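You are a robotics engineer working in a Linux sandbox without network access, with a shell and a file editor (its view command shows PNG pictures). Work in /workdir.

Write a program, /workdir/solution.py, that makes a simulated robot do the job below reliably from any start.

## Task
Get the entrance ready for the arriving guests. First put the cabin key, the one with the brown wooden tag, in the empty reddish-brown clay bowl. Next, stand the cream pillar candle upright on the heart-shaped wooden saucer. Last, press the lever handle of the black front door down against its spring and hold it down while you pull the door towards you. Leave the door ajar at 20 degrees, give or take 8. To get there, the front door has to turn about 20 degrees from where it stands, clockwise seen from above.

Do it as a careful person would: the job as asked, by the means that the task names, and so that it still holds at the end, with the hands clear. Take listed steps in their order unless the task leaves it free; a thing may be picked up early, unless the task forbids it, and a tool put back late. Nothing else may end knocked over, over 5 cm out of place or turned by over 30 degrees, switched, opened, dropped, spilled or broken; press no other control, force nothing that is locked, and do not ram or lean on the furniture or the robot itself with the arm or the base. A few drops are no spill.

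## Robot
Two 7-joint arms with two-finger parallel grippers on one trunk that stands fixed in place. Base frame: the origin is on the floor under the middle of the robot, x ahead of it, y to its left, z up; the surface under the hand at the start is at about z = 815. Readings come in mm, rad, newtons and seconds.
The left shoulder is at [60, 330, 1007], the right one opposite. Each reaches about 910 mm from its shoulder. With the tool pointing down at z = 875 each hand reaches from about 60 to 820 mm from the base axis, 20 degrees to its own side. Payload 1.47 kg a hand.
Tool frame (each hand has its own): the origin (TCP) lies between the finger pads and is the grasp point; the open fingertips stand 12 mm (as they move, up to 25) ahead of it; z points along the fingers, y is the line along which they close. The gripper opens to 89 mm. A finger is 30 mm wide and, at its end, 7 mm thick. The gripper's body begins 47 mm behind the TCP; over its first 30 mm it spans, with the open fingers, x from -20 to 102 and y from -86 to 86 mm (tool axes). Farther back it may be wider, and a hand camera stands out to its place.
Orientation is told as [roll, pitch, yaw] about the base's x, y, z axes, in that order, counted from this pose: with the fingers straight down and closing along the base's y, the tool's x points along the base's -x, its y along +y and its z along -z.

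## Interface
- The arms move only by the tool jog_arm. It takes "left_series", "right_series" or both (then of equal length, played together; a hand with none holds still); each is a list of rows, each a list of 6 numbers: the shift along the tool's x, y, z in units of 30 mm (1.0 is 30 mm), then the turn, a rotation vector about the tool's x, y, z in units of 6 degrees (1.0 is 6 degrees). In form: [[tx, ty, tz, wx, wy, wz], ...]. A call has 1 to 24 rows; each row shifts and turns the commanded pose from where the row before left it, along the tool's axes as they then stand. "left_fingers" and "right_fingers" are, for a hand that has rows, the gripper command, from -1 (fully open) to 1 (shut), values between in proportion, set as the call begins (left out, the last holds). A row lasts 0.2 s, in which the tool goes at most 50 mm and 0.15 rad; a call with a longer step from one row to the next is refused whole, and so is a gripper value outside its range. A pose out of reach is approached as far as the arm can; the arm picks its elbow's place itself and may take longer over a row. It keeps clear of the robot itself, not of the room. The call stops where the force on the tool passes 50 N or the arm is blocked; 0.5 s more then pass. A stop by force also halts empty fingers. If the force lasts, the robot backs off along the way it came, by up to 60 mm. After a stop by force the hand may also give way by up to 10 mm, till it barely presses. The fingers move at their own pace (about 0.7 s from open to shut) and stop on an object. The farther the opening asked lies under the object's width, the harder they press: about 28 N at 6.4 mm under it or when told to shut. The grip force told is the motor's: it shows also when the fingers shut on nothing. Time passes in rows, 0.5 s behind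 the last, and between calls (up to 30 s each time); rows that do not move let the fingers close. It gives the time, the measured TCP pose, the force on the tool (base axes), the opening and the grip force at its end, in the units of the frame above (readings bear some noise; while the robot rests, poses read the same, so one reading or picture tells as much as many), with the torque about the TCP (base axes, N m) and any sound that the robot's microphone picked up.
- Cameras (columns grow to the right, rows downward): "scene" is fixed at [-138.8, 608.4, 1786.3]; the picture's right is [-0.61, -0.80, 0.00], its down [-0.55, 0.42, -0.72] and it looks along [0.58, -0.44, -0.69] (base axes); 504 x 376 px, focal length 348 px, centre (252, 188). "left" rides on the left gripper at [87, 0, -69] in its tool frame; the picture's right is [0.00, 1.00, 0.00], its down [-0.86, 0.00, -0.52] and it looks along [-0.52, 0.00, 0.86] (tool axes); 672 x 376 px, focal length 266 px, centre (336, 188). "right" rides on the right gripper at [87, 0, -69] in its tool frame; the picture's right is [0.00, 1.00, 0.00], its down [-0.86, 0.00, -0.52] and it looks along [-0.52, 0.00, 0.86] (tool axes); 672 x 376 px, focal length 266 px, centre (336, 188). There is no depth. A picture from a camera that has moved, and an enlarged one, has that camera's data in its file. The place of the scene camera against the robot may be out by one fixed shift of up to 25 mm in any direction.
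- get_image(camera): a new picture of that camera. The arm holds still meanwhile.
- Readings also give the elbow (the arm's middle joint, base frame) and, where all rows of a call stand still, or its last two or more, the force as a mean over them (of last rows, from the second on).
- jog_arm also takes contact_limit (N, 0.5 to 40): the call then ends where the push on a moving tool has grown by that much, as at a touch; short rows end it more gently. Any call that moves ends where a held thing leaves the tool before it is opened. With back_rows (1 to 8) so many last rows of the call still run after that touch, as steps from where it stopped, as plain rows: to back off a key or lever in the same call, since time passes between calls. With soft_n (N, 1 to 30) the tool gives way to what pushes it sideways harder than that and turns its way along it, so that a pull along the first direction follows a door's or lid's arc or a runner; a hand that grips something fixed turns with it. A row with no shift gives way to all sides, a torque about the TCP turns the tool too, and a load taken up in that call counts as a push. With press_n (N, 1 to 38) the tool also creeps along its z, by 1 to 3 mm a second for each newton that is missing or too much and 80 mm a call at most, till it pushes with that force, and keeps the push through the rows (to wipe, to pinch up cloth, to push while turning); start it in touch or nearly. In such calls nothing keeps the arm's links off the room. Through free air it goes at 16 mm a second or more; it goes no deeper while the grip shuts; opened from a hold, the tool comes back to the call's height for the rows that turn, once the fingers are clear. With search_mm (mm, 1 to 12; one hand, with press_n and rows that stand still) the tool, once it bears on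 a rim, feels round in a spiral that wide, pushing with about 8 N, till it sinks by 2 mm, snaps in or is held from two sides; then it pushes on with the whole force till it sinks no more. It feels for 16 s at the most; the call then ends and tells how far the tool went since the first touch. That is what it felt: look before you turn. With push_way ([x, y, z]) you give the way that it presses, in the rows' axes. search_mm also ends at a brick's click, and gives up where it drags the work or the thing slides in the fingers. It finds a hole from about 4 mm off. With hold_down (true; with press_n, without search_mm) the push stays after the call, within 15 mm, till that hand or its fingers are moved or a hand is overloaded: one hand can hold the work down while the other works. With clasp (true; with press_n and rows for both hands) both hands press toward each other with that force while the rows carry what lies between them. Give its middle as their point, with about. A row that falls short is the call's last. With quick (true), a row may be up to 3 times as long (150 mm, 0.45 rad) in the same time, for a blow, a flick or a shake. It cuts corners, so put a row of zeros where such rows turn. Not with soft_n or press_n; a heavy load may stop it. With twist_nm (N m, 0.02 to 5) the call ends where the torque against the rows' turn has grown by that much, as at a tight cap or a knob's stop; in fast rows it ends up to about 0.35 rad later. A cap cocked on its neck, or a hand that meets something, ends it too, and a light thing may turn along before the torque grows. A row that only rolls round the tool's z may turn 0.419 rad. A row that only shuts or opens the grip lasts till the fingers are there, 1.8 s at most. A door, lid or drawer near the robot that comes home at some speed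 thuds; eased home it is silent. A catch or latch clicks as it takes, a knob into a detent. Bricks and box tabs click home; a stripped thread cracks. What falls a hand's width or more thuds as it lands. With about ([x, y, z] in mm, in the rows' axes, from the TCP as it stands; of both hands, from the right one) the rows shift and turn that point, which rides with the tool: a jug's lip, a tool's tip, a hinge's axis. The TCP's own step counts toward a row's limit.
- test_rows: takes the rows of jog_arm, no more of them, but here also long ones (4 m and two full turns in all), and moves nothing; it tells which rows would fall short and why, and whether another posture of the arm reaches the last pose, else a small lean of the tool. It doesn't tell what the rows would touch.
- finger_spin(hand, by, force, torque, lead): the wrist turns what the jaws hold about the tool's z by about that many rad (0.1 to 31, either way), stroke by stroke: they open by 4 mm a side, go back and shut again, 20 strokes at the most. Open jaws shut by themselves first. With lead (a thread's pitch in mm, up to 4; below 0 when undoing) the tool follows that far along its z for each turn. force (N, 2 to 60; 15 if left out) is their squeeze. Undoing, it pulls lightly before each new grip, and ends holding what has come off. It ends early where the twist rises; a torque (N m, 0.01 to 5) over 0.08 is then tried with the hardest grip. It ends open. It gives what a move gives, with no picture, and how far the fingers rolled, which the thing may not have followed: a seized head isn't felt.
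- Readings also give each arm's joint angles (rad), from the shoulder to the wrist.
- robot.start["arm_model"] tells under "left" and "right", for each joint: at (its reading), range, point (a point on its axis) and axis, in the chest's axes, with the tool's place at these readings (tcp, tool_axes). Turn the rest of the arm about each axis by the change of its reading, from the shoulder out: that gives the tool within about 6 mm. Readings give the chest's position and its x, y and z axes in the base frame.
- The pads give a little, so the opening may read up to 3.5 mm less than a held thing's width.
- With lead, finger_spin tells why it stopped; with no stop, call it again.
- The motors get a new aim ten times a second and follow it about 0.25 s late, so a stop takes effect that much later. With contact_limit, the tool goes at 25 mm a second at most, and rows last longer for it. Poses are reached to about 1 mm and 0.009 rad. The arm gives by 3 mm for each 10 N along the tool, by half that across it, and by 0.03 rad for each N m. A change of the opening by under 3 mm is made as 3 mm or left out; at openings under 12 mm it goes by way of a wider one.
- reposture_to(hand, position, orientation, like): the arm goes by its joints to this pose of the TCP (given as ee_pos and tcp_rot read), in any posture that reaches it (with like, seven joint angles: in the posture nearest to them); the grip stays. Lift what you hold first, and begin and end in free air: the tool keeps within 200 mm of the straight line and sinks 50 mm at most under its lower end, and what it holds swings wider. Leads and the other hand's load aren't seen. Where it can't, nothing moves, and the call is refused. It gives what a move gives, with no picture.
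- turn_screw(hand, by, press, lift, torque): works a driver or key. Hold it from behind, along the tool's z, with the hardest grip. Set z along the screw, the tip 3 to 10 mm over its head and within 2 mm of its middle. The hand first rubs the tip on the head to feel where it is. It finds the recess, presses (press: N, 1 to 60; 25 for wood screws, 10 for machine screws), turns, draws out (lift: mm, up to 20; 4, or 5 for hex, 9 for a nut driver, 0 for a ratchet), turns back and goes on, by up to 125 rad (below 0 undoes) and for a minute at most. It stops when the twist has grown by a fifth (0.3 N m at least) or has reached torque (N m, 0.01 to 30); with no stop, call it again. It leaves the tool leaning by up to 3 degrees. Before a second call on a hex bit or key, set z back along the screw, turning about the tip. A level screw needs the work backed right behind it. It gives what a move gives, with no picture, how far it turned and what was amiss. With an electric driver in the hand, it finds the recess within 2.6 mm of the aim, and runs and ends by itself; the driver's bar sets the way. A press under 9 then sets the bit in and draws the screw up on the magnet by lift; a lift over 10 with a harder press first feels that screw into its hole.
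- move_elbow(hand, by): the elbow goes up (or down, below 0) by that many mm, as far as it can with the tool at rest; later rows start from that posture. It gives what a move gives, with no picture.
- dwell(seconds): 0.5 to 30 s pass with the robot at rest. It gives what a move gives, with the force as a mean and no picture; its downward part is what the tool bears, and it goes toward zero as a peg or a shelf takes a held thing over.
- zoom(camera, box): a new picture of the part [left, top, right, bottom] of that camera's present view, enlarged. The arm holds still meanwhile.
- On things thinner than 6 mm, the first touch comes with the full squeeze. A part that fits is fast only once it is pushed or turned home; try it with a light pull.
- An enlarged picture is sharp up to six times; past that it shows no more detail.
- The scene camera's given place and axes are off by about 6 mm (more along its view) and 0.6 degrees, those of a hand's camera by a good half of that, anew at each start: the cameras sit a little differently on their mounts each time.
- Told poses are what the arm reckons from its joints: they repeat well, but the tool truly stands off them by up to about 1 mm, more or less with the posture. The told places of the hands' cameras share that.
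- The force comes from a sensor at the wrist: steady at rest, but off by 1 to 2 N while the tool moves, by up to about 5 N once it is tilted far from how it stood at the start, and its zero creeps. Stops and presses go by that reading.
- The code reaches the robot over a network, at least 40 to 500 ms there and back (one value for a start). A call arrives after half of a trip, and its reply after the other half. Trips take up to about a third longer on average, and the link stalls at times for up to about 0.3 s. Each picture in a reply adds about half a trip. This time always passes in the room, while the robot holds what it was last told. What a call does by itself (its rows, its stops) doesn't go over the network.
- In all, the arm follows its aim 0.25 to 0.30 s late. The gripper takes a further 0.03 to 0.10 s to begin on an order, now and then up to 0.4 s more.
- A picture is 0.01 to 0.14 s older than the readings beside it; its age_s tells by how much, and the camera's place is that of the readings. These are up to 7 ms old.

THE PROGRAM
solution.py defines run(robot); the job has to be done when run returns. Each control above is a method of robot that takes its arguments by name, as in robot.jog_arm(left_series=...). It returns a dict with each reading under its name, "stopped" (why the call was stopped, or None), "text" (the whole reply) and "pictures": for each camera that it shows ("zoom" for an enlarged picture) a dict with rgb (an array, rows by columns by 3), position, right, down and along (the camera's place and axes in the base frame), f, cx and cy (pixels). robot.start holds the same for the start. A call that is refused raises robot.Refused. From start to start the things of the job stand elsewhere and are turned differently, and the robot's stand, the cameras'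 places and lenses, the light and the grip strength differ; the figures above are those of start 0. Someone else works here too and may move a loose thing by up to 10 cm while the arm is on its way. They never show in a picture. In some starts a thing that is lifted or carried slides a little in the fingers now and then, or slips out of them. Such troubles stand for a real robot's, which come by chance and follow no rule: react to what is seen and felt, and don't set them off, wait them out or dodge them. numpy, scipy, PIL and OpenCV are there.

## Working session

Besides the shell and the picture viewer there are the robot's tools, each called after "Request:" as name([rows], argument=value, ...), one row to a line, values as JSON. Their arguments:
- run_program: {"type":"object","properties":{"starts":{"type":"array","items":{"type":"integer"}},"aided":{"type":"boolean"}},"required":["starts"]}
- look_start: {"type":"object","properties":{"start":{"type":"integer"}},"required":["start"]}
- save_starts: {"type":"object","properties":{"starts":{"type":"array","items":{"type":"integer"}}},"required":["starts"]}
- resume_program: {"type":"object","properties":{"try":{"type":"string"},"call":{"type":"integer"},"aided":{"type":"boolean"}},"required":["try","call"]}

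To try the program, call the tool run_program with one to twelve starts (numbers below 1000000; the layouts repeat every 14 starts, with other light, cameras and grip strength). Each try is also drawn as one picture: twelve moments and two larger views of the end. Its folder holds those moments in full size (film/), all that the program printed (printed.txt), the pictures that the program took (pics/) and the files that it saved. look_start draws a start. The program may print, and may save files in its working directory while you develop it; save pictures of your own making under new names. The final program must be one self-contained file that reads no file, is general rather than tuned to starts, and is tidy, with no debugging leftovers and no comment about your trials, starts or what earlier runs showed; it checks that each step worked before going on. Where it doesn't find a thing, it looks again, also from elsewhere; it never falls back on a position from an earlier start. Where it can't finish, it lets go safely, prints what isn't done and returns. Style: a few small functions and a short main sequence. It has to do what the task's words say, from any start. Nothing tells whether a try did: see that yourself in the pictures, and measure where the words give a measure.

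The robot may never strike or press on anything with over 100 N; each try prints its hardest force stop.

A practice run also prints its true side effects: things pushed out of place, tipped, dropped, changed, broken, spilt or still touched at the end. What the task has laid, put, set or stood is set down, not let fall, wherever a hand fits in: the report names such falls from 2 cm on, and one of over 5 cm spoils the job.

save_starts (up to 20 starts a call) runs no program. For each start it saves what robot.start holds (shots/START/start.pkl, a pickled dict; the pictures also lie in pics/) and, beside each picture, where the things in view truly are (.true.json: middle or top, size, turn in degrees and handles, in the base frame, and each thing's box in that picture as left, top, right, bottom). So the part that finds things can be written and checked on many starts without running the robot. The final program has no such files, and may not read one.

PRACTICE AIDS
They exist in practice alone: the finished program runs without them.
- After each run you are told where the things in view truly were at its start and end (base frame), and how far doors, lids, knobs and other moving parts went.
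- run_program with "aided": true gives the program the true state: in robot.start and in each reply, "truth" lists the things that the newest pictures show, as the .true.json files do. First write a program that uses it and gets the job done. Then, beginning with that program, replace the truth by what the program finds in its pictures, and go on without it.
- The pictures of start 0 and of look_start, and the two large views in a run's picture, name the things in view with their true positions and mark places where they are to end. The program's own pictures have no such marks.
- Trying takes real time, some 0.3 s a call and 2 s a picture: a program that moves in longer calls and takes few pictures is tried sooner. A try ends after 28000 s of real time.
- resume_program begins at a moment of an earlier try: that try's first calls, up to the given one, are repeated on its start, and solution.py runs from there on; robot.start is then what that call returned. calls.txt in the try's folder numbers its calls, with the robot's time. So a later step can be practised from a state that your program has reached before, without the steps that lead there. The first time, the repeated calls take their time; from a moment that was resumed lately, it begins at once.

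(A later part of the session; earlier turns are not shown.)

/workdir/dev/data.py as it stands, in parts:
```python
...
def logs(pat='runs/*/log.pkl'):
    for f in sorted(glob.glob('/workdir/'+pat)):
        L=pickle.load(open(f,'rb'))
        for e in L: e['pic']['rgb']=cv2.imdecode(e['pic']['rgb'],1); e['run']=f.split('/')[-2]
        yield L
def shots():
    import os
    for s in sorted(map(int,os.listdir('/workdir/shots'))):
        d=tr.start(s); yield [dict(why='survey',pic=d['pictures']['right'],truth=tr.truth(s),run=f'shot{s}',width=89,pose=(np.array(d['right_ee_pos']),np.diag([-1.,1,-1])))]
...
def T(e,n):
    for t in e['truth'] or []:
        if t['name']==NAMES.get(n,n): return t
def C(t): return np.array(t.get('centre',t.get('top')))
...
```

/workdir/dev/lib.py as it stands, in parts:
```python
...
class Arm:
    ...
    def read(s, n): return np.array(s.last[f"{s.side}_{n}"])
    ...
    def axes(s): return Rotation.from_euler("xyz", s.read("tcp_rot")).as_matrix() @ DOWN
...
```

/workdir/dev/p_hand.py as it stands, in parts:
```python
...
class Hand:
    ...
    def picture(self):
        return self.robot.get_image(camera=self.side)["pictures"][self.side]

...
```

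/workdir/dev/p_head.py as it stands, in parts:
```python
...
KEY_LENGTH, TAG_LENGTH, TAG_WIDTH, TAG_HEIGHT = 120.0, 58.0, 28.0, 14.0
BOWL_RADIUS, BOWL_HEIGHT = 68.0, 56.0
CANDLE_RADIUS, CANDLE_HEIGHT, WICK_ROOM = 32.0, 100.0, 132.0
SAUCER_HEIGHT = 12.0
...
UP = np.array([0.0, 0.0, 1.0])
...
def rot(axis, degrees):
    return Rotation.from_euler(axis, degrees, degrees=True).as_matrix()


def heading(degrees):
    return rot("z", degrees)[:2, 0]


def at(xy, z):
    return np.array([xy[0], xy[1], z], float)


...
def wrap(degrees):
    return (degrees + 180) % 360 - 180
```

View /tmp/a.jpg

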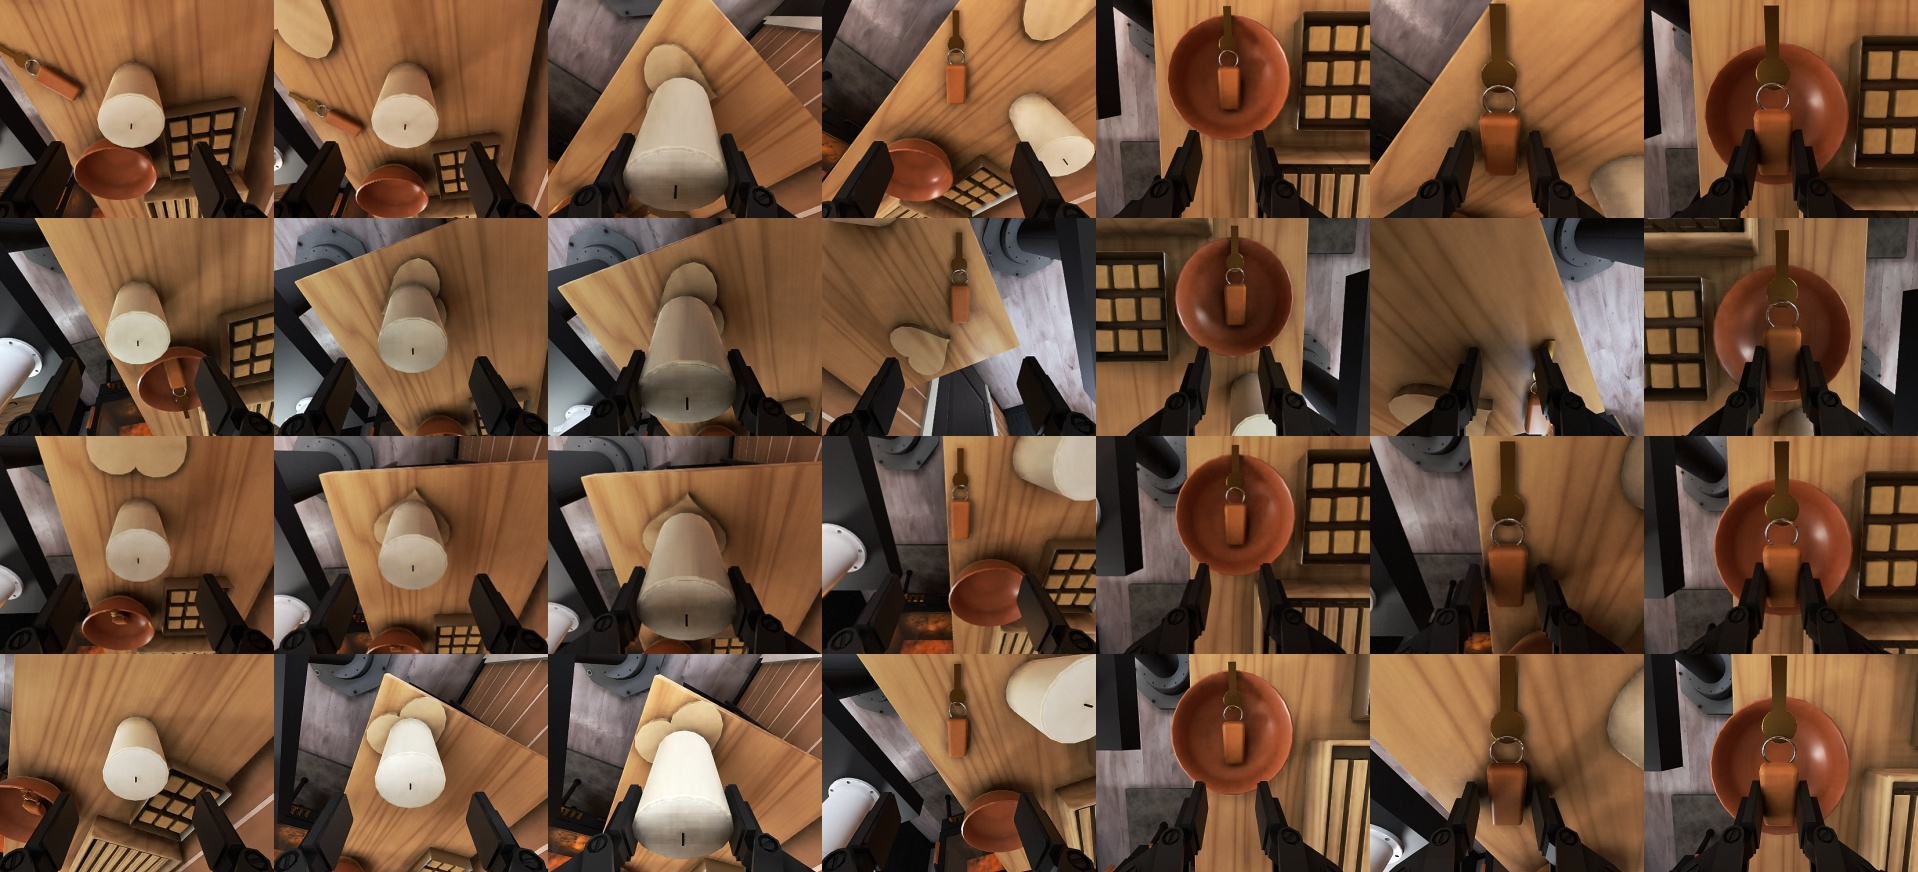

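```bash
cd /workdir
cat > dev/p_see.py <<'E'
# ---------------------------------------------------------------- seeing the things on the table

def outline(corners, z, closed=True):
    """Evenly spread points on an anticlockwise outline, and its outward normals there."""
    corners = np.array(list(corners) + list(corners[:1]) * closed, float)
    along = np.r_[0, np.cumsum(np.linalg.norm(np.diff(corners, axis=0), axis=1))]
    marks = np.linspace(0, along[-1], int(along[-1] / 4) + 2)
    path = np.column_stack([np.interp(marks, along, c) for c in corners.T] + [np.full_like(marks, z)])
    normals = np.cross(np.diff(path, axis=0), UP)
    return (path[1:] + path[:-1]) / 2, normals / np.linalg.norm(normals, axis=1, keepdims=True)


def arc(radius, first, last, x=0.0):
    return [radius * heading(a) + (x, 0) for a in np.linspace(first, last, 25)]


def mirrored(half):
    return half + [(x, -y) for x, y in half[::-1]]


def candle_outline():
    """The silhouette from a camera up on the +x side: far top rim, near foot and both sides."""
    sides = [heading(a) for a in (72, -72) for _ in range(14)]
    heights = np.tile(np.linspace(8, CANDLE_HEIGHT - 4, 14), 2)
    pieces = [outline(arc(CANDLE_RADIUS, 72, 288), CANDLE_HEIGHT, closed=False),
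              outline(arc(CANDLE_RADIUS, -72, 72), 0, closed=False),
              (np.c_[CANDLE_RADIUS * np.array(sides), heights], np.c_[sides, 0 * heights])]
    return tuple(np.vstack(piece) for piece in zip(*pieces))


# A part is its outline, its hue as (log R/G, log G/B), and how far the hue may be off.
Part = namedtuple("Part", "points normals hue spread")
TAG = Part(*outline(mirrored([(-1, 13), (-59, 13)]), 12), (0.60, 0.62), (0.17, 0.28))
BLADE = Part(*outline([(61, 3.5)] + arc(10.5, 20, 340, x=26) + [(61, -3.5)], 2), (0.48, 0.9), (0.25, 0.36))
HEART = [(47, 0), (37, 8), (24, 25), (11, 42), (-1, 53), (-15, 58), (-30, 56), (-41, 48), (-47, 36),
         (-48, 22), (-45, 9), (-39, 0.1)]
SHAPES = {
    "key": [TAG, BLADE],
    "blade": [BLADE],
    "bowl": [Part(*outline(arc(BOWL_RADIUS, 0, 360), BOWL_HEIGHT, closed=False), (0.68, 0.55), (0.22, 0.35))],
    "candle": [Part(*candle_outline(), (0.12, 0.20), (0.20, 0.22))],
    "saucer": [Part(*outline(mirrored(HEART)[:-1], SAUCER_HEIGHT), (0.26, 0.38), (0.16, 0.18))],
}


class View:
    """A picture in which places of the base frame can be looked up."""

    def __init__(self, picture):
        self.eye, self.focal = np.array(picture["position"]), picture["f"]
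        self.axes = np.column_stack([picture["right"], picture["down"], picture["along"]])
        self.centre = np.array([picture["cx"], picture["cy"]])
        red, green, blue = np.log(cv2.GaussianBlur(np.float32(picture["rgb"]), (0, 0), 0.8) + 6).transpose(2, 0, 1)
        self.colours = np.dstack([red - green, green - blue, green])
        self.colours[[0, -1]] = self.colours[:, [0, -1]] = np.nan

    def pixels(self, points):
        seen = (points - self.eye) @ self.axes
        return self.centre + self.focal * seen[..., :2] / np.maximum(seen[..., 2:], 1)

    def colour(self, points):
        """Hue and log brightness at these places; NaN where they are out of sight."""
        pixel = np.clip(self.pixels(points), 0, np.array(self.colours.shape[1::-1]) - 1).astype(int)
        return self.colours[pixel[..., 1], pixel[..., 0]]

    def hide(self, points):
        hull = cv2.convexHull(self.pixels(points).astype(np.int32))
        self.colours[cv2.fillConvexPoly(np.zeros(self.colours.shape[:2], np.uint8), hull, 1) > 0] = np.nan


def likeness(colour, part):
    return np.exp(-np.sum(((colour[..., :2] - part.hue) / part.spread) ** 2, axis=-1) ** 2)


def outline_fit(view, name, poses, gap, axes):
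    """For each pose (x, y, z, yaw), how much of the outline shows as an edge with the right hue inside."""
    yaws = np.radians(poses[:, 3])
    if name == "candle":
        towards = (view.eye - poses[:, :3]) @ axes
        yaws = np.arctan2(towards[:, 1], towards[:, 0])
    turns = (axes @ Rotation.from_euler("z", yaws[:, None]).as_matrix()).transpose(0, 2, 1)
    scores = []
    for part in SHAPES[name]:
        inside, outside = (view.colour(poses[:, None, :3] + (part.points + side * part.normals) @ turns)
                           for side in (-gap, gap))
        contrast = np.sum(((inside - outside) * (1.0, 0.7, 0.35)) ** 2, axis=-1)
        scores.append(np.nan_to_num(likeness(inside, part) * contrast / (contrast + 0.006)).mean(axis=1))
    return np.prod(scores, axis=0) ** (1 / len(scores))


def grid(*ranges):
    return np.stack(np.meshgrid(*ranges, indexing="ij"), axis=-1).reshape(-1, len(ranges))


def search(view, name, centre, reach, rises=(0.0,), axes=np.eye(3)):
    """The best place for a thing within reach of centre, on the plane of the axes, and its score."""
    turned = name not in ("bowl", "candle")
    part = SHAPES[name][0]
    middle = part.points[part.points[:, 2] == part.points[:, 2].max()].mean(axis=0)
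    spots = centre + grid(*(np.arange(-r, r + 1, 3.0) for r in reach), rises) @ axes.T
    if name != "bowl":
        spots = spots[likeness(view.colour(spots + axes[:, 2] * middle[2]), part) > 0.3]
    poses = [np.c_[spots - axes @ rot("z", yaw) @ (middle * (turned, turned, 0)), np.full(len(spots), yaw)]
             for yaw in (range(0, 360, 8) if turned else [0])]
    return poses
E
sed -i '/^def search/,$d' dev/p_see.py; cat >> dev/p_see.py <<'E'
def search(view, name, centre, reach, rises=(0.0,), axes=np.eye(3)):
    """The best pose for a thing within reach of centre, on the plane of the axes, and its score."""
    part, turned = SHAPES[name][0], name not in ("bowl", "candle")
    spots = centre + grid(*(np.arange(-r, r + 1, 4.0) for r in reach), rises) @ axes.T
    poses = np.c_[spots, np.zeros(len(spots))]
    if turned:
        poses = (poses[:, None] + grid([0], [0], [0], np.arange(0, 360, 6.0))).reshape(-1, 4)
    poses = poses[np.argsort(-outline_fit(view, name, poses, 3.0, axes))[:5]]
    return poses
E
sed -i '/^def search/,$d' dev/p_see.py; cat >> dev/p_see.py <<'E'
def search(view, name, centre, reach, rises=(0.0,), axes=np.eye(3)):
    """The best pose for a thing within reach of centre, on the plane of the axes, and its score."""
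    parts, turned = SHAPES[name], name not in ("bowl", "candle")
    spots = centre + grid(*(np.arange(-r, r + 1, 4.0) for r in reach), rises) @ axes.T
    poses, hints = [], []
    for yaw in range(0, 360, 6) if turned else [0]:
        hint = 0
        for part in parts:
            probes = (part.points - 3 * part.normals)[::len(part.points) // 5] @ (axes @ rot("z", yaw)).T
            hint = hint + np.nan_to_num(likeness(view.colour(spots[:, None] + probes), part)).mean(axis=1)
        poses.append(np.c_[spots, np.full(len(spots), yaw)])
        hints.append(hint)
    return poses
E
sed -i '/^def search/,$d' dev/p_see.py; cat >> dev/p_see.py <<'E'
def search(view, name, centre, reach, rises=(0.0,), axes=np.eye(3)):
    """The best pose for a thing within reach of centre, on the plane of the axes, and its score."""
    turned = name not in ("bowl", "candle")
    spots = centre + grid(*(np.arange(-r, r + 1, 4.0) for r in reach), rises) @ axes.T
    if name == "key":
        spots = spots[likeness(view.colour(spots + TAG_HEIGHT * axes[:, 2]), TAG) > 0.3]
    poses = []
    for yaw in range(0, 360, 8) if turned else [0]:
        tried = np.c_[spots, np.full(len(spots), yaw)]
        poses.extend(tried[np.argsort(-outline_fit(view, name, tried, 3.0, axes, every=4))[:40]])
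    poses = np.array(poses).reshape(-1, 4)
    for size, gap, keep in ((1.6, 3.0, 12), (1.6, 2.2, 3), (0.7, 1.8, 1), (0.7, 1.8, 1)):
        poses = poses[np.argsort(-outline_fit(view, name, poses, gap, axes))[:keep]]
        steps = size * grid((0, -1, 1), (0, -1, 1), (0, -1, 1)[:len(rises)], (0, -1.5, 1.5) if turned else [0])
        poses = (poses[:, None] + np.c_[steps[:, :3] @ axes.T, steps[:, 3]]).reshape(-1, 4)
    scores = outline_fit(view, name, poses, 2.2, axes)
    return (poses[scores.argmax()], scores.max()) if len(poses) else (None, 0.0)
E
python3 - <<'E'
s=open('dev/p_see.py').read()
s=s.replace("def outline_fit(view, name, poses, gap, axes):","def outline_fit(view, name, poses, gap, axes, every=1):")
s=s.replace("(part.points + side * part.normals) @ turns)","(part.points + side * part.normals)[::every] @ turns)")
s=s.replace("""    turns = (axes @ Rotation.from_euler("z", yaws[:, None]).as_matrix()).transpose(0, 2, 1)
""","""    turns = (axes @ Rotation.from_rotvec(yaws[:, None] * UP).as_matrix()).transpose(0, 2, 1)
""")
# the key's origin is the middle of its tag
s=s.replace("mirrored([(-1, 13), (-59, 13)])","mirrored([(29, 13), (-29, 13)])").replace("[(61, 3.5)] + arc(10.5, 20, 340, x=26) + [(61, -3.5)]","[(91, 3.5)] + arc(10.5, 20, 340, x=56) + [(91, -3.5)]")
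s=s.replace("""    if name == "key":
        spots = spots[likeness(view.colour(spots + TAG_HEIGHT * axes[:, 2]), TAG) > 0.3]
""","""    if name in ("key", "saucer") and min(reach) > 50:
        spots = spots[likeness(view.colour(spots + 12 * axes[:, 2]), SHAPES[name][0]) > 0.3]
""")
open('dev/p_see.py','w').write(s)
E
cat > dev/ev.py <<'E'
import sys,time; sys.path.insert(0,'/workdir/dev')
from data import *
exec(open('/workdir/dev/p_head.py').read()+open('/workdir/dev/p_see.py').read())
from collections import defaultdict
np.set_printoptions(precision=2,suppress=True,linewidth=170)
def true_pose(e,n):
    t=T(e,n)
    if not t: return None
    c=C(t).astype(float); z=t['foot_top_z'][0] if 'foot_top_z' in t else 815
    if n=='key': c[:2]-=30*heading(t['yaw'])
    return np.r_[c[:2],z,t['yaw']-90*(n=='saucer')],t.get('tilt') or 0
if __name__=='__main__':
    S=defaultdict(list); import itertools
    src=shots() if sys.argv[1]=='shots' else logs(*sys.argv[2:])
    for L in src:
        for i,e in enumerate(L):
            w=e['why']; names={'survey':['key','bowl','candle','saucer'],'key hover':['key'],'key low':['key'],'key over':['bowl'],'key down':['bowl'],'key left':['bowl'],'candle hover':['candle','saucer'],'candle low':['candle'],'candle lifted':['candle'],'candle over':['candle'],'candle left':['candle']}.get(w,[])
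            if not names: continue
            v=View(e['pic'])
            for n in names:
                tp=true_pose(e,n)
                if tp is None or tp[1]>5: continue
                tp=tp[0]; t0=time.time()
                if w=='survey': c,r=np.array([470,-220,815.]),(200,360)
                else: c,r=at(e['pose'][0],815),(130,130)
                rises=(0.,)
                if n=='candle' and w in('survey','candle left'): rises=(0.,12.)
                if w in('candle lifted','candle over'): r=(8,8); rises=np.arange(0,48,4.)
                p,s=search(v,n,c,r,rises)
                if p is None: p=np.zeros(4)
                d=p-tp; d[3]=wrap(d[3]) if n in('key','saucer') else 0
                S[w,n].append(np.r_[d,s,time.time()-t0])
                if np.hypot(*d[:2])>9 or abs(d[3])>8 or abs(d[2])>6: print('  bad',e['run'],i,w,n,d,round(s,2))
    for k,v in S.items():
        v=np.array(v); ok=np.hypot(*v[:,:2].T)<9; g=v[ok]
        if len(g): print(str(k).ljust(28),f'{ok.sum()}/{len(v)}','mean',g[:,:4].mean(0),'sd',g[:,:4].std(0),'score',np.percentile(g[:,4],[0,10,50]),'t',v[:,5].mean().round(2))
E
python3 dev/ev.py logs 2>&1 | tail -60
```

```text
  bad 006_start12 14 candle hover saucer [  62.4 -319.     0.  -136.6] 0.44
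  bad 006_start12 20 survey saucer [ 138.  -302.9    0.  -133.4] 0.62
  bad 006_start2 3 survey candle [-6.4  0.3  9.7  0. ] 0.93
  bad 006_start2 4 candle hover saucer [ 184.4 -292.9    0.   -80.5] 0.43
  bad 006_start2 5 candle low candle [-5.8 -8.7  0.   0. ] 0.47
  bad 006_start2 9 candle left candle [0.8 3.4 7.4 0. ] 0.67
  bad 006_start2 10 survey candle [-4.9  0.4  8.1  0. ] 0.92
  bad 006_start2 17 survey candle [-5.7 -0.4  9.7  0. ] 0.9
  bad 006_start2 18 candle hover saucer [ 213.   -223.9     0.   -123.65] 0.32
  bad 006_start2 20 candle lifted candle [-2.7  4.   6.4  0. ] 0.79
  bad 006_start2 21 candle over candle [-2.1  3.1  6.5  0. ] 0.93
  bad 006_start2 24 survey saucer [ 184.4  -526.4     0.     57.95] 0.6
  bad 006_start3 5 key low key [   0.32   -8.7     0.   -153.  ] 0.17
  bad 006_start3 14 candle hover saucer [  95.9  -243.7     0.     75.05] 0.4
  bad 006_start3 20 survey saucer [  42.6 -458.6    0.    71.6] 0.6
  bad 006_start4 11 candle hover saucer [ -77.9 -236.5    0.   138.6] 0.36
  bad 006_start4 17 survey saucer [  47.  -483.4    0.   -40.3] 0.56
  bad 006_start5 3 survey candle [-4.9  4.   8.1  0. ] 0.91
  bad 006_start5 4 candle hover saucer [ 106.1  -307.3     0.   -178.75] 0.42
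  bad 006_start5 18 candle hover saucer [ -85.3 -249.5    0.  -158.7] 0.38
  bad 006_start5 24 survey saucer [  69.9 -530.6    0.   -12.6] 0.58
  bad 006_start6 3 survey bowl [ 9.7 -3.3  0.   0. ] 0.59
  bad 006_start6 3 survey candle [-2.3  1.4 11.3  0. ] 0.94
  bad 006_start6 4 candle hover saucer [ -66.7  -80.9    0.  -158.9] 0.28
  bad 006_start6 5 candle low candle [-10.4   9.5   0.    0. ] 0.46
  bad 006_start6 8 survey candle [-2.3  1.6 11.3  0. ] 0.94
  bad 006_start6 9 candle hover saucer [ -66.3   -82.6     0.   -159.95] 0.27
  bad 006_start6 10 candle low candle [-10.5   7.3   0.    0. ] 0.43
  bad 006_start6 15 survey candle [-1.7  0.   8.8  0. ] 0.94
  bad 006_start6 22 survey candle [-2.6  1.6 12.   0. ] 0.94
  bad 006_start6 23 candle hover saucer [ -91.1 -172.     0.    31. ] 0.28
  bad 006_start6 24 candle low candle [ -9.1 -10.2   0.    0. ] 0.49
  bad 006_start6 29 survey saucer [  86.  -537.4    0.  -147.4] 0.56
  bad 006_start7 3 survey saucer [ 250.6 -297.2    0.    -5.6] 0.61
  bad 006_start7 10 survey saucer [ 190.5 -508.3    0.   -50.4] 0.6
  bad 006_start7 11 candle hover saucer [ 234.  -337.1    0.   130.1] 0.54
  bad 006_start7 17 survey saucer [ 191.6  -508.3     0.    -49.05] 0.59
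  bad 006_start8 4 candle hover saucer [ -49.  -223.     0.   -65.4] 0.42
  bad 006_start8 18 candle hover saucer [ 154.3  -239.3     0.    154.35] 0.31
  bad 006_start8 24 survey saucer [ 169.3 -342.5    0.   124.2] 0.52
  bad 006_start9 4 candle hover saucer [ 125.1 -308.9    0.  -113.6] 0.48
  bad 006_start9 5 candle hover saucer [-111.6  -124.      0.     77.05] 0.38
  bad 006_start9 6 candle low candle [-6.8 -6.2  0.   0. ] 0.49
  bad 006_start9 19 candle hover saucer [-114.   -192.5     0.     77.05] 0.34
  bad 006_start9 25 survey bowl [-0.3 -9.3  0.   0. ] 0.65
  bad 006_start9 25 survey saucer [-136.4    82.3     0.   -151.45] 0.47
('survey', 'key')            22/22 mean [-0.31 -0.95  0.    0.27] sd [2.29 3.86 0.   1.04] score [0.61 0.65 0.8 ] t 0.36
('survey', 'bowl')           46/49 mean [ 0.41 -0.39  0.    0.  ] sd [2.61 4.5  0.   0.  ] score [0.58 0.64 0.71] t 0.13
('survey', 'candle')         44/44 mean [0.12 0.17 0.74 0.  ] sd [2.95 3.39 4.5  0.  ] score [0.56 0.71 0.89] t 0.2
('survey', 'saucer')         30/49 mean [-0.37  1.12  0.   -0.08] sd [1.97 3.41 0.   0.67] score [0.7  0.71 0.79] t 1.83
('candle hover', 'candle')   21/21 mean [-1.57  0.05  0.    0.  ] sd [2.61 2.85 0.   0.  ] score [0.45 0.56 0.68] t 0.02
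('candle low', 'candle')     14/20 mean [-0.31 -0.84  0.    0.  ] sd [2.85 4.04 0.   0.  ] score [0.45 0.51 0.61] t 0.02
('candle lifted', 'candle')  20/20 mean [-1.02 -0.88  0.33  0.  ] sd [2.39 2.81 4.19 0.  ] score [0.54 0.6  0.68] t 0.01
('candle over', 'candle')    18/18 mean [-1.23 -0.45 -0.01  0.  ] sd [2.72 2.2  4.34 0.  ] score [0.4  0.61 0.75] t 0.01
('candle left', 'candle')    17/17 mean [-0.84 -0.51 -0.9   0.  ] sd [2.43 2.62 2.62 0.  ] score [0.45 0.59 0.77] t 0.05
('key hover', 'key')         14/14 mean [-0.13  0.33  0.    0.51] sd [2.42 2.35 0.   0.95] score [0.73 0.79 0.86] t 0.12
('key low', 'key')           13/14 mean [  0.25  -0.89   0.   -11.96] sd [ 1.62  3.62  0.   40.75] score [0.17 0.38 0.81] t 0.1
('key over', 'bowl')         12/12 mean [-0.07  2.27  0.    0.  ] sd [3.78 2.18 0.   0.  ] score [0.4  0.57 0.67] t 0.03
('key down', 'bowl')         12/12 mean [-1.08  1.47  0.    0.  ] sd [4.65 2.33 0.   0.  ] score [0.34 0.53 0.61] t 0.03
('key left', 'bowl')         12/12 mean [-0.62  1.31  0.    0.  ] sd [3.21 1.9  0.   0.  ] score [0.55 0.71 0.76] t 0.03
```

Request:
save_starts(starts=[20,21,22,23,24,25,26,27,28,29,30,31,32,33,34,35,36,37,38,39])

```text
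shots/20: start.pkl, pics/000_scene.true.json, pics/000_right.true.json, pics/000_left.true.json
shots/21: start.pkl, pics/000_scene.true.json, pics/000_right.true.json, pics/000_left.true.json
shots/22: start.pkl, pics/000_scene.true.json, pics/000_right.true.json, pics/000_left.true.json
shots/23: start.pkl, pics/000_scene.true.json, pics/000_right.true.json, pics/000_left.true.json
shots/24: start.pkl, pics/000_scene.true.json, pics/000_right.true.json, pics/000_left.true.json
shots/25: start.pkl, pics/000_scene.true.json, pics/000_right.true.json, pics/000_left.true.json
shots/26: start.pkl, pics/000_scene.true.json, pics/000_right.true.json, pics/000_left.true.json
shots/27: start.pkl, pics/000_scene.true.json, pics/000_right.true.json, pics/000_left.true.json
shots/28: start.pkl, pics/000_scene.true.json, pics/000_right.true.json, pics/000_left.true.json
shots/29: start.pkl, pics/000_scene.true.json, pics/000_right.true.json, pics/000_left.true.json
shots/30: start.pkl, pics/000_scene.true.json, pics/000_right.true.json, pics/000_left.true.json
shots/31: start.pkl, pics/000_scene.true.json, pics/000_right.true.json, pics/000_left.true.json
shots/32: start.pkl, pics/000_scene.true.json, pics/000_right.true.json, pics/000_left.true.json
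shots/33: start.pkl, pics/000_scene.true.json, pics/000_right.true.json, pics/000_left.true.json
shots/34: start.pkl, pics/000_scene.true.json, pics/000_right.true.json, pics/000_left.true.json
shots/35: start.pkl, pics/000_scene.true.json, pics/000_right.true.json, pics/000_left.true.json
shots/36: start.pkl, pics/000_scene.true.json, pics/000_right.true.json, pics/000_left.true.json
shots/37: start.pkl, pics/000_scene.true.json, pics/000_right.true.json, pics/000_left.true.json
shots/38: start.pkl, pics/000_scene.true.json, pics/000_right.true.json, pics/000_left.true.json
shots/39: start.pkl, pics/000_scene.true.json, pics/000_right.true.json, pics/000_left.true.json
```

```bash
cd /workdir; ls; ls dev runs; cat dev/p_head.py dev/p_hand.py
```

```text
dev
pics
runs
shots
solution.py
start0
tr.py
dev:
data.py
ev.py
ex1.py
ex2.py
ex3.py
kin.py
lib.py
p_aided.py
p_hand.py
p_head.py
p_see.py
p_truth.py

runs:
002_start0
003_start0
004_start0
005_start0
006_start1
006_start10
006_start11
006_start12
006_start2
006_start3
006_start4
006_start5
006_start6
006_start7
006_start8
006_start9
"""Key into the bowl, candle onto the saucer, front door ajar.

The right hand works at the table, the left hand at the door, each guided by its own camera.
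Lengths are in mm, angles in degrees, places in the base frame.
"""
import itertools
from collections import namedtuple

import cv2
import numpy as np
from scipy.spatial.transform import Rotation

TABLE = 815.0
KEY_LENGTH, TAG_LENGTH, TAG_WIDTH, TAG_HEIGHT = 120.0, 58.0, 28.0, 14.0
BOWL_RADIUS, BOWL_HEIGHT = 68.0, 56.0
CANDLE_RADIUS, CANDLE_HEIGHT, WICK_ROOM = 32.0, 100.0, 132.0
SAUCER_HEIGHT = 12.0

OPEN = 89.0                      # widest opening of the fingers
TAG_OPENING = 44.0
HOVER = TABLE + 150              # open fingers pass over the wick, the wrist under the shelf
SHELF_X = 460.0                  # farther out than this the hand may not rise above HOVER
KEY_TILT = 25.0                  # the key is too long to lie flat in the bowl

UP = np.array([0.0, 0.0, 1.0])
FINGERS_DOWN = np.diag([-1.0, 1.0, -1.0])
Place = namedtuple("Place", "xy yaw")


class Failed(Exception):
    """A step cannot be finished."""


def rot(axis, degrees):
    return Rotation.from_euler(axis, degrees, degrees=True).as_matrix()


def heading(degrees):
    return rot("z", degrees)[:2, 0]


def at(xy, z):
    return np.array([xy[0], xy[1], z], float)


def distance(a, b):
    return float(np.linalg.norm(np.subtract(a, b)))


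def wrap(degrees):
    return (degrees + 180) % 360 - 180


# ---------------------------------------------------------------- moving

class Hand:
    """One arm, moved by poses in the base frame."""

    def __init__(self, robot, side):
        self.robot, self.side, self.reply = robot, side, robot.start

    def read(self, name):
        return np.array(self.reply[f"{self.side}_{name}"], float)

    def pose(self):
        turn = Rotation.from_euler("xyz", self.read("tcp_rot")).as_matrix()
        return self.read("ee_pos"), turn @ FINGERS_DOWN

    def picture(self):
        return self.robot.get_image(camera=self.side)["pictures"][self.side]

    def jog(self, rows, opening=None, **options):
        """Play the rows; return why they were stopped, if they were."""
        if opening is not None:
            options[f"{self.side}_fingers"] = float(np.clip(1 - 2 * opening / OPEN, -1, 1))
        for first in range(0, len(rows), 24):
            options[f"{self.side}_series"] = np.array(rows[first:first + 24]).tolist()
            self.reply = self.robot.jog_arm(**options)
            if self.reply["stopped"]:
                break
        return self.reply["stopped"]

    def follow(self, poses, step=35.0, **options):
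        """Go from the first of the poses through the others, at most `step` a row."""
        rows = []
        for (here, axes), (there, new_axes) in zip(poses, poses[1:]):
            turn = Rotation.from_matrix(axes.T @ new_axes).as_rotvec(degrees=True)
            count = int(max(distance(here, there) / step, np.linalg.norm(turn) / 7)) + 1
            for _ in range(count):
                rows.append(np.r_[axes.T @ (there - here) / 30, turn / 6] / count)
                axes = axes @ Rotation.from_rotvec(turn / count, degrees=True).as_matrix()
        return self.jog(rows, **options)

    def move(self, position, axes=None, **options):
        here = self.pose()
        return self.follow([here, (np.array(position, float), here[1] if axes is None else axes)], **options)

    def draw_back(self, length, **options):
        position, axes = self.pose()
        return self.move(position - length * axes[:, 2], step=15, **options)

    def grip(self, opening):
        self.jog(np.zeros((4, 6)), opening=opening)

    def holds(self, width):
        return abs(self.read("grip_width") - width) < 6 and self.read("gripper_force") > 5


def upright(yaw, lean=0.0):
    """Tool axes with the fingers down, turned by yaw and leaning away from the camera's side."""
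    return rot("z", yaw) @ FINGERS_DOWN @ rot("y", lean)


def wrist_yaw(hand):
    """The tool's yaw, unwrapped over the range of the last joint."""
    axes, joints = hand.pose()[1], np.degrees(hand.read("joint angles"))
    rough = joints[0] + joints[2] - joints[6] - 180
    return rough + wrap(np.degrees(np.arctan2(-axes[0, 1], axes[1, 1])) - rough)


def reachable_yaw(hand, xy, yaw):
    """The count of this yaw that the last joint reaches at xy, the nearer one if there are two."""
    out = np.subtract(xy, hand.robot.start["arm_model"][hand.side]["point"][0][:2])
    middle = np.degrees(np.arctan2(out[1], out[0])) - 180
    nearest = wrist_yaw(hand) + wrap(yaw - wrist_yaw(hand))
    return nearest if abs(nearest - middle) < 188 else middle + wrap(yaw - middle)


def travel(hand, goal, yaw, lean=0.0, height=HOVER, **options):
    """Cross the table to the goal, no lower than `height` on the way and clear of the shelf."""
    here, axes = hand.pose()
    yaws = wrist_yaw(hand), reachable_yaw(hand, goal[:2], yaw)
    leans = np.degrees(np.arcsin(axes[2, 0])), lean
    poses = [(here, axes)]
    if distance(here[:2], goal[:2]) > 15 or abs(yaws[1] - yaws[0]) > 15:
        count = int(max(distance(here, goal) / 30, abs(yaws[1] - yaws[0]) / 6.5)) + 2
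        for point, turn, tip in zip(*(np.linspace(*ends, count) for ends in ((here, goal), yaws, leans))):
            ceiling = HOVER + 3 * max(0.0, SHELF_X - point[0]) + 0.5 * np.clip(SHELF_X + 30 - point[0], 0, 40)
            poses.append((at(point, min(max(point[2], height), ceiling)), upright(turn, tip)))
    return hand.follow(poses + [(goal, upright(yaw, lean))] * 2, **options)
```

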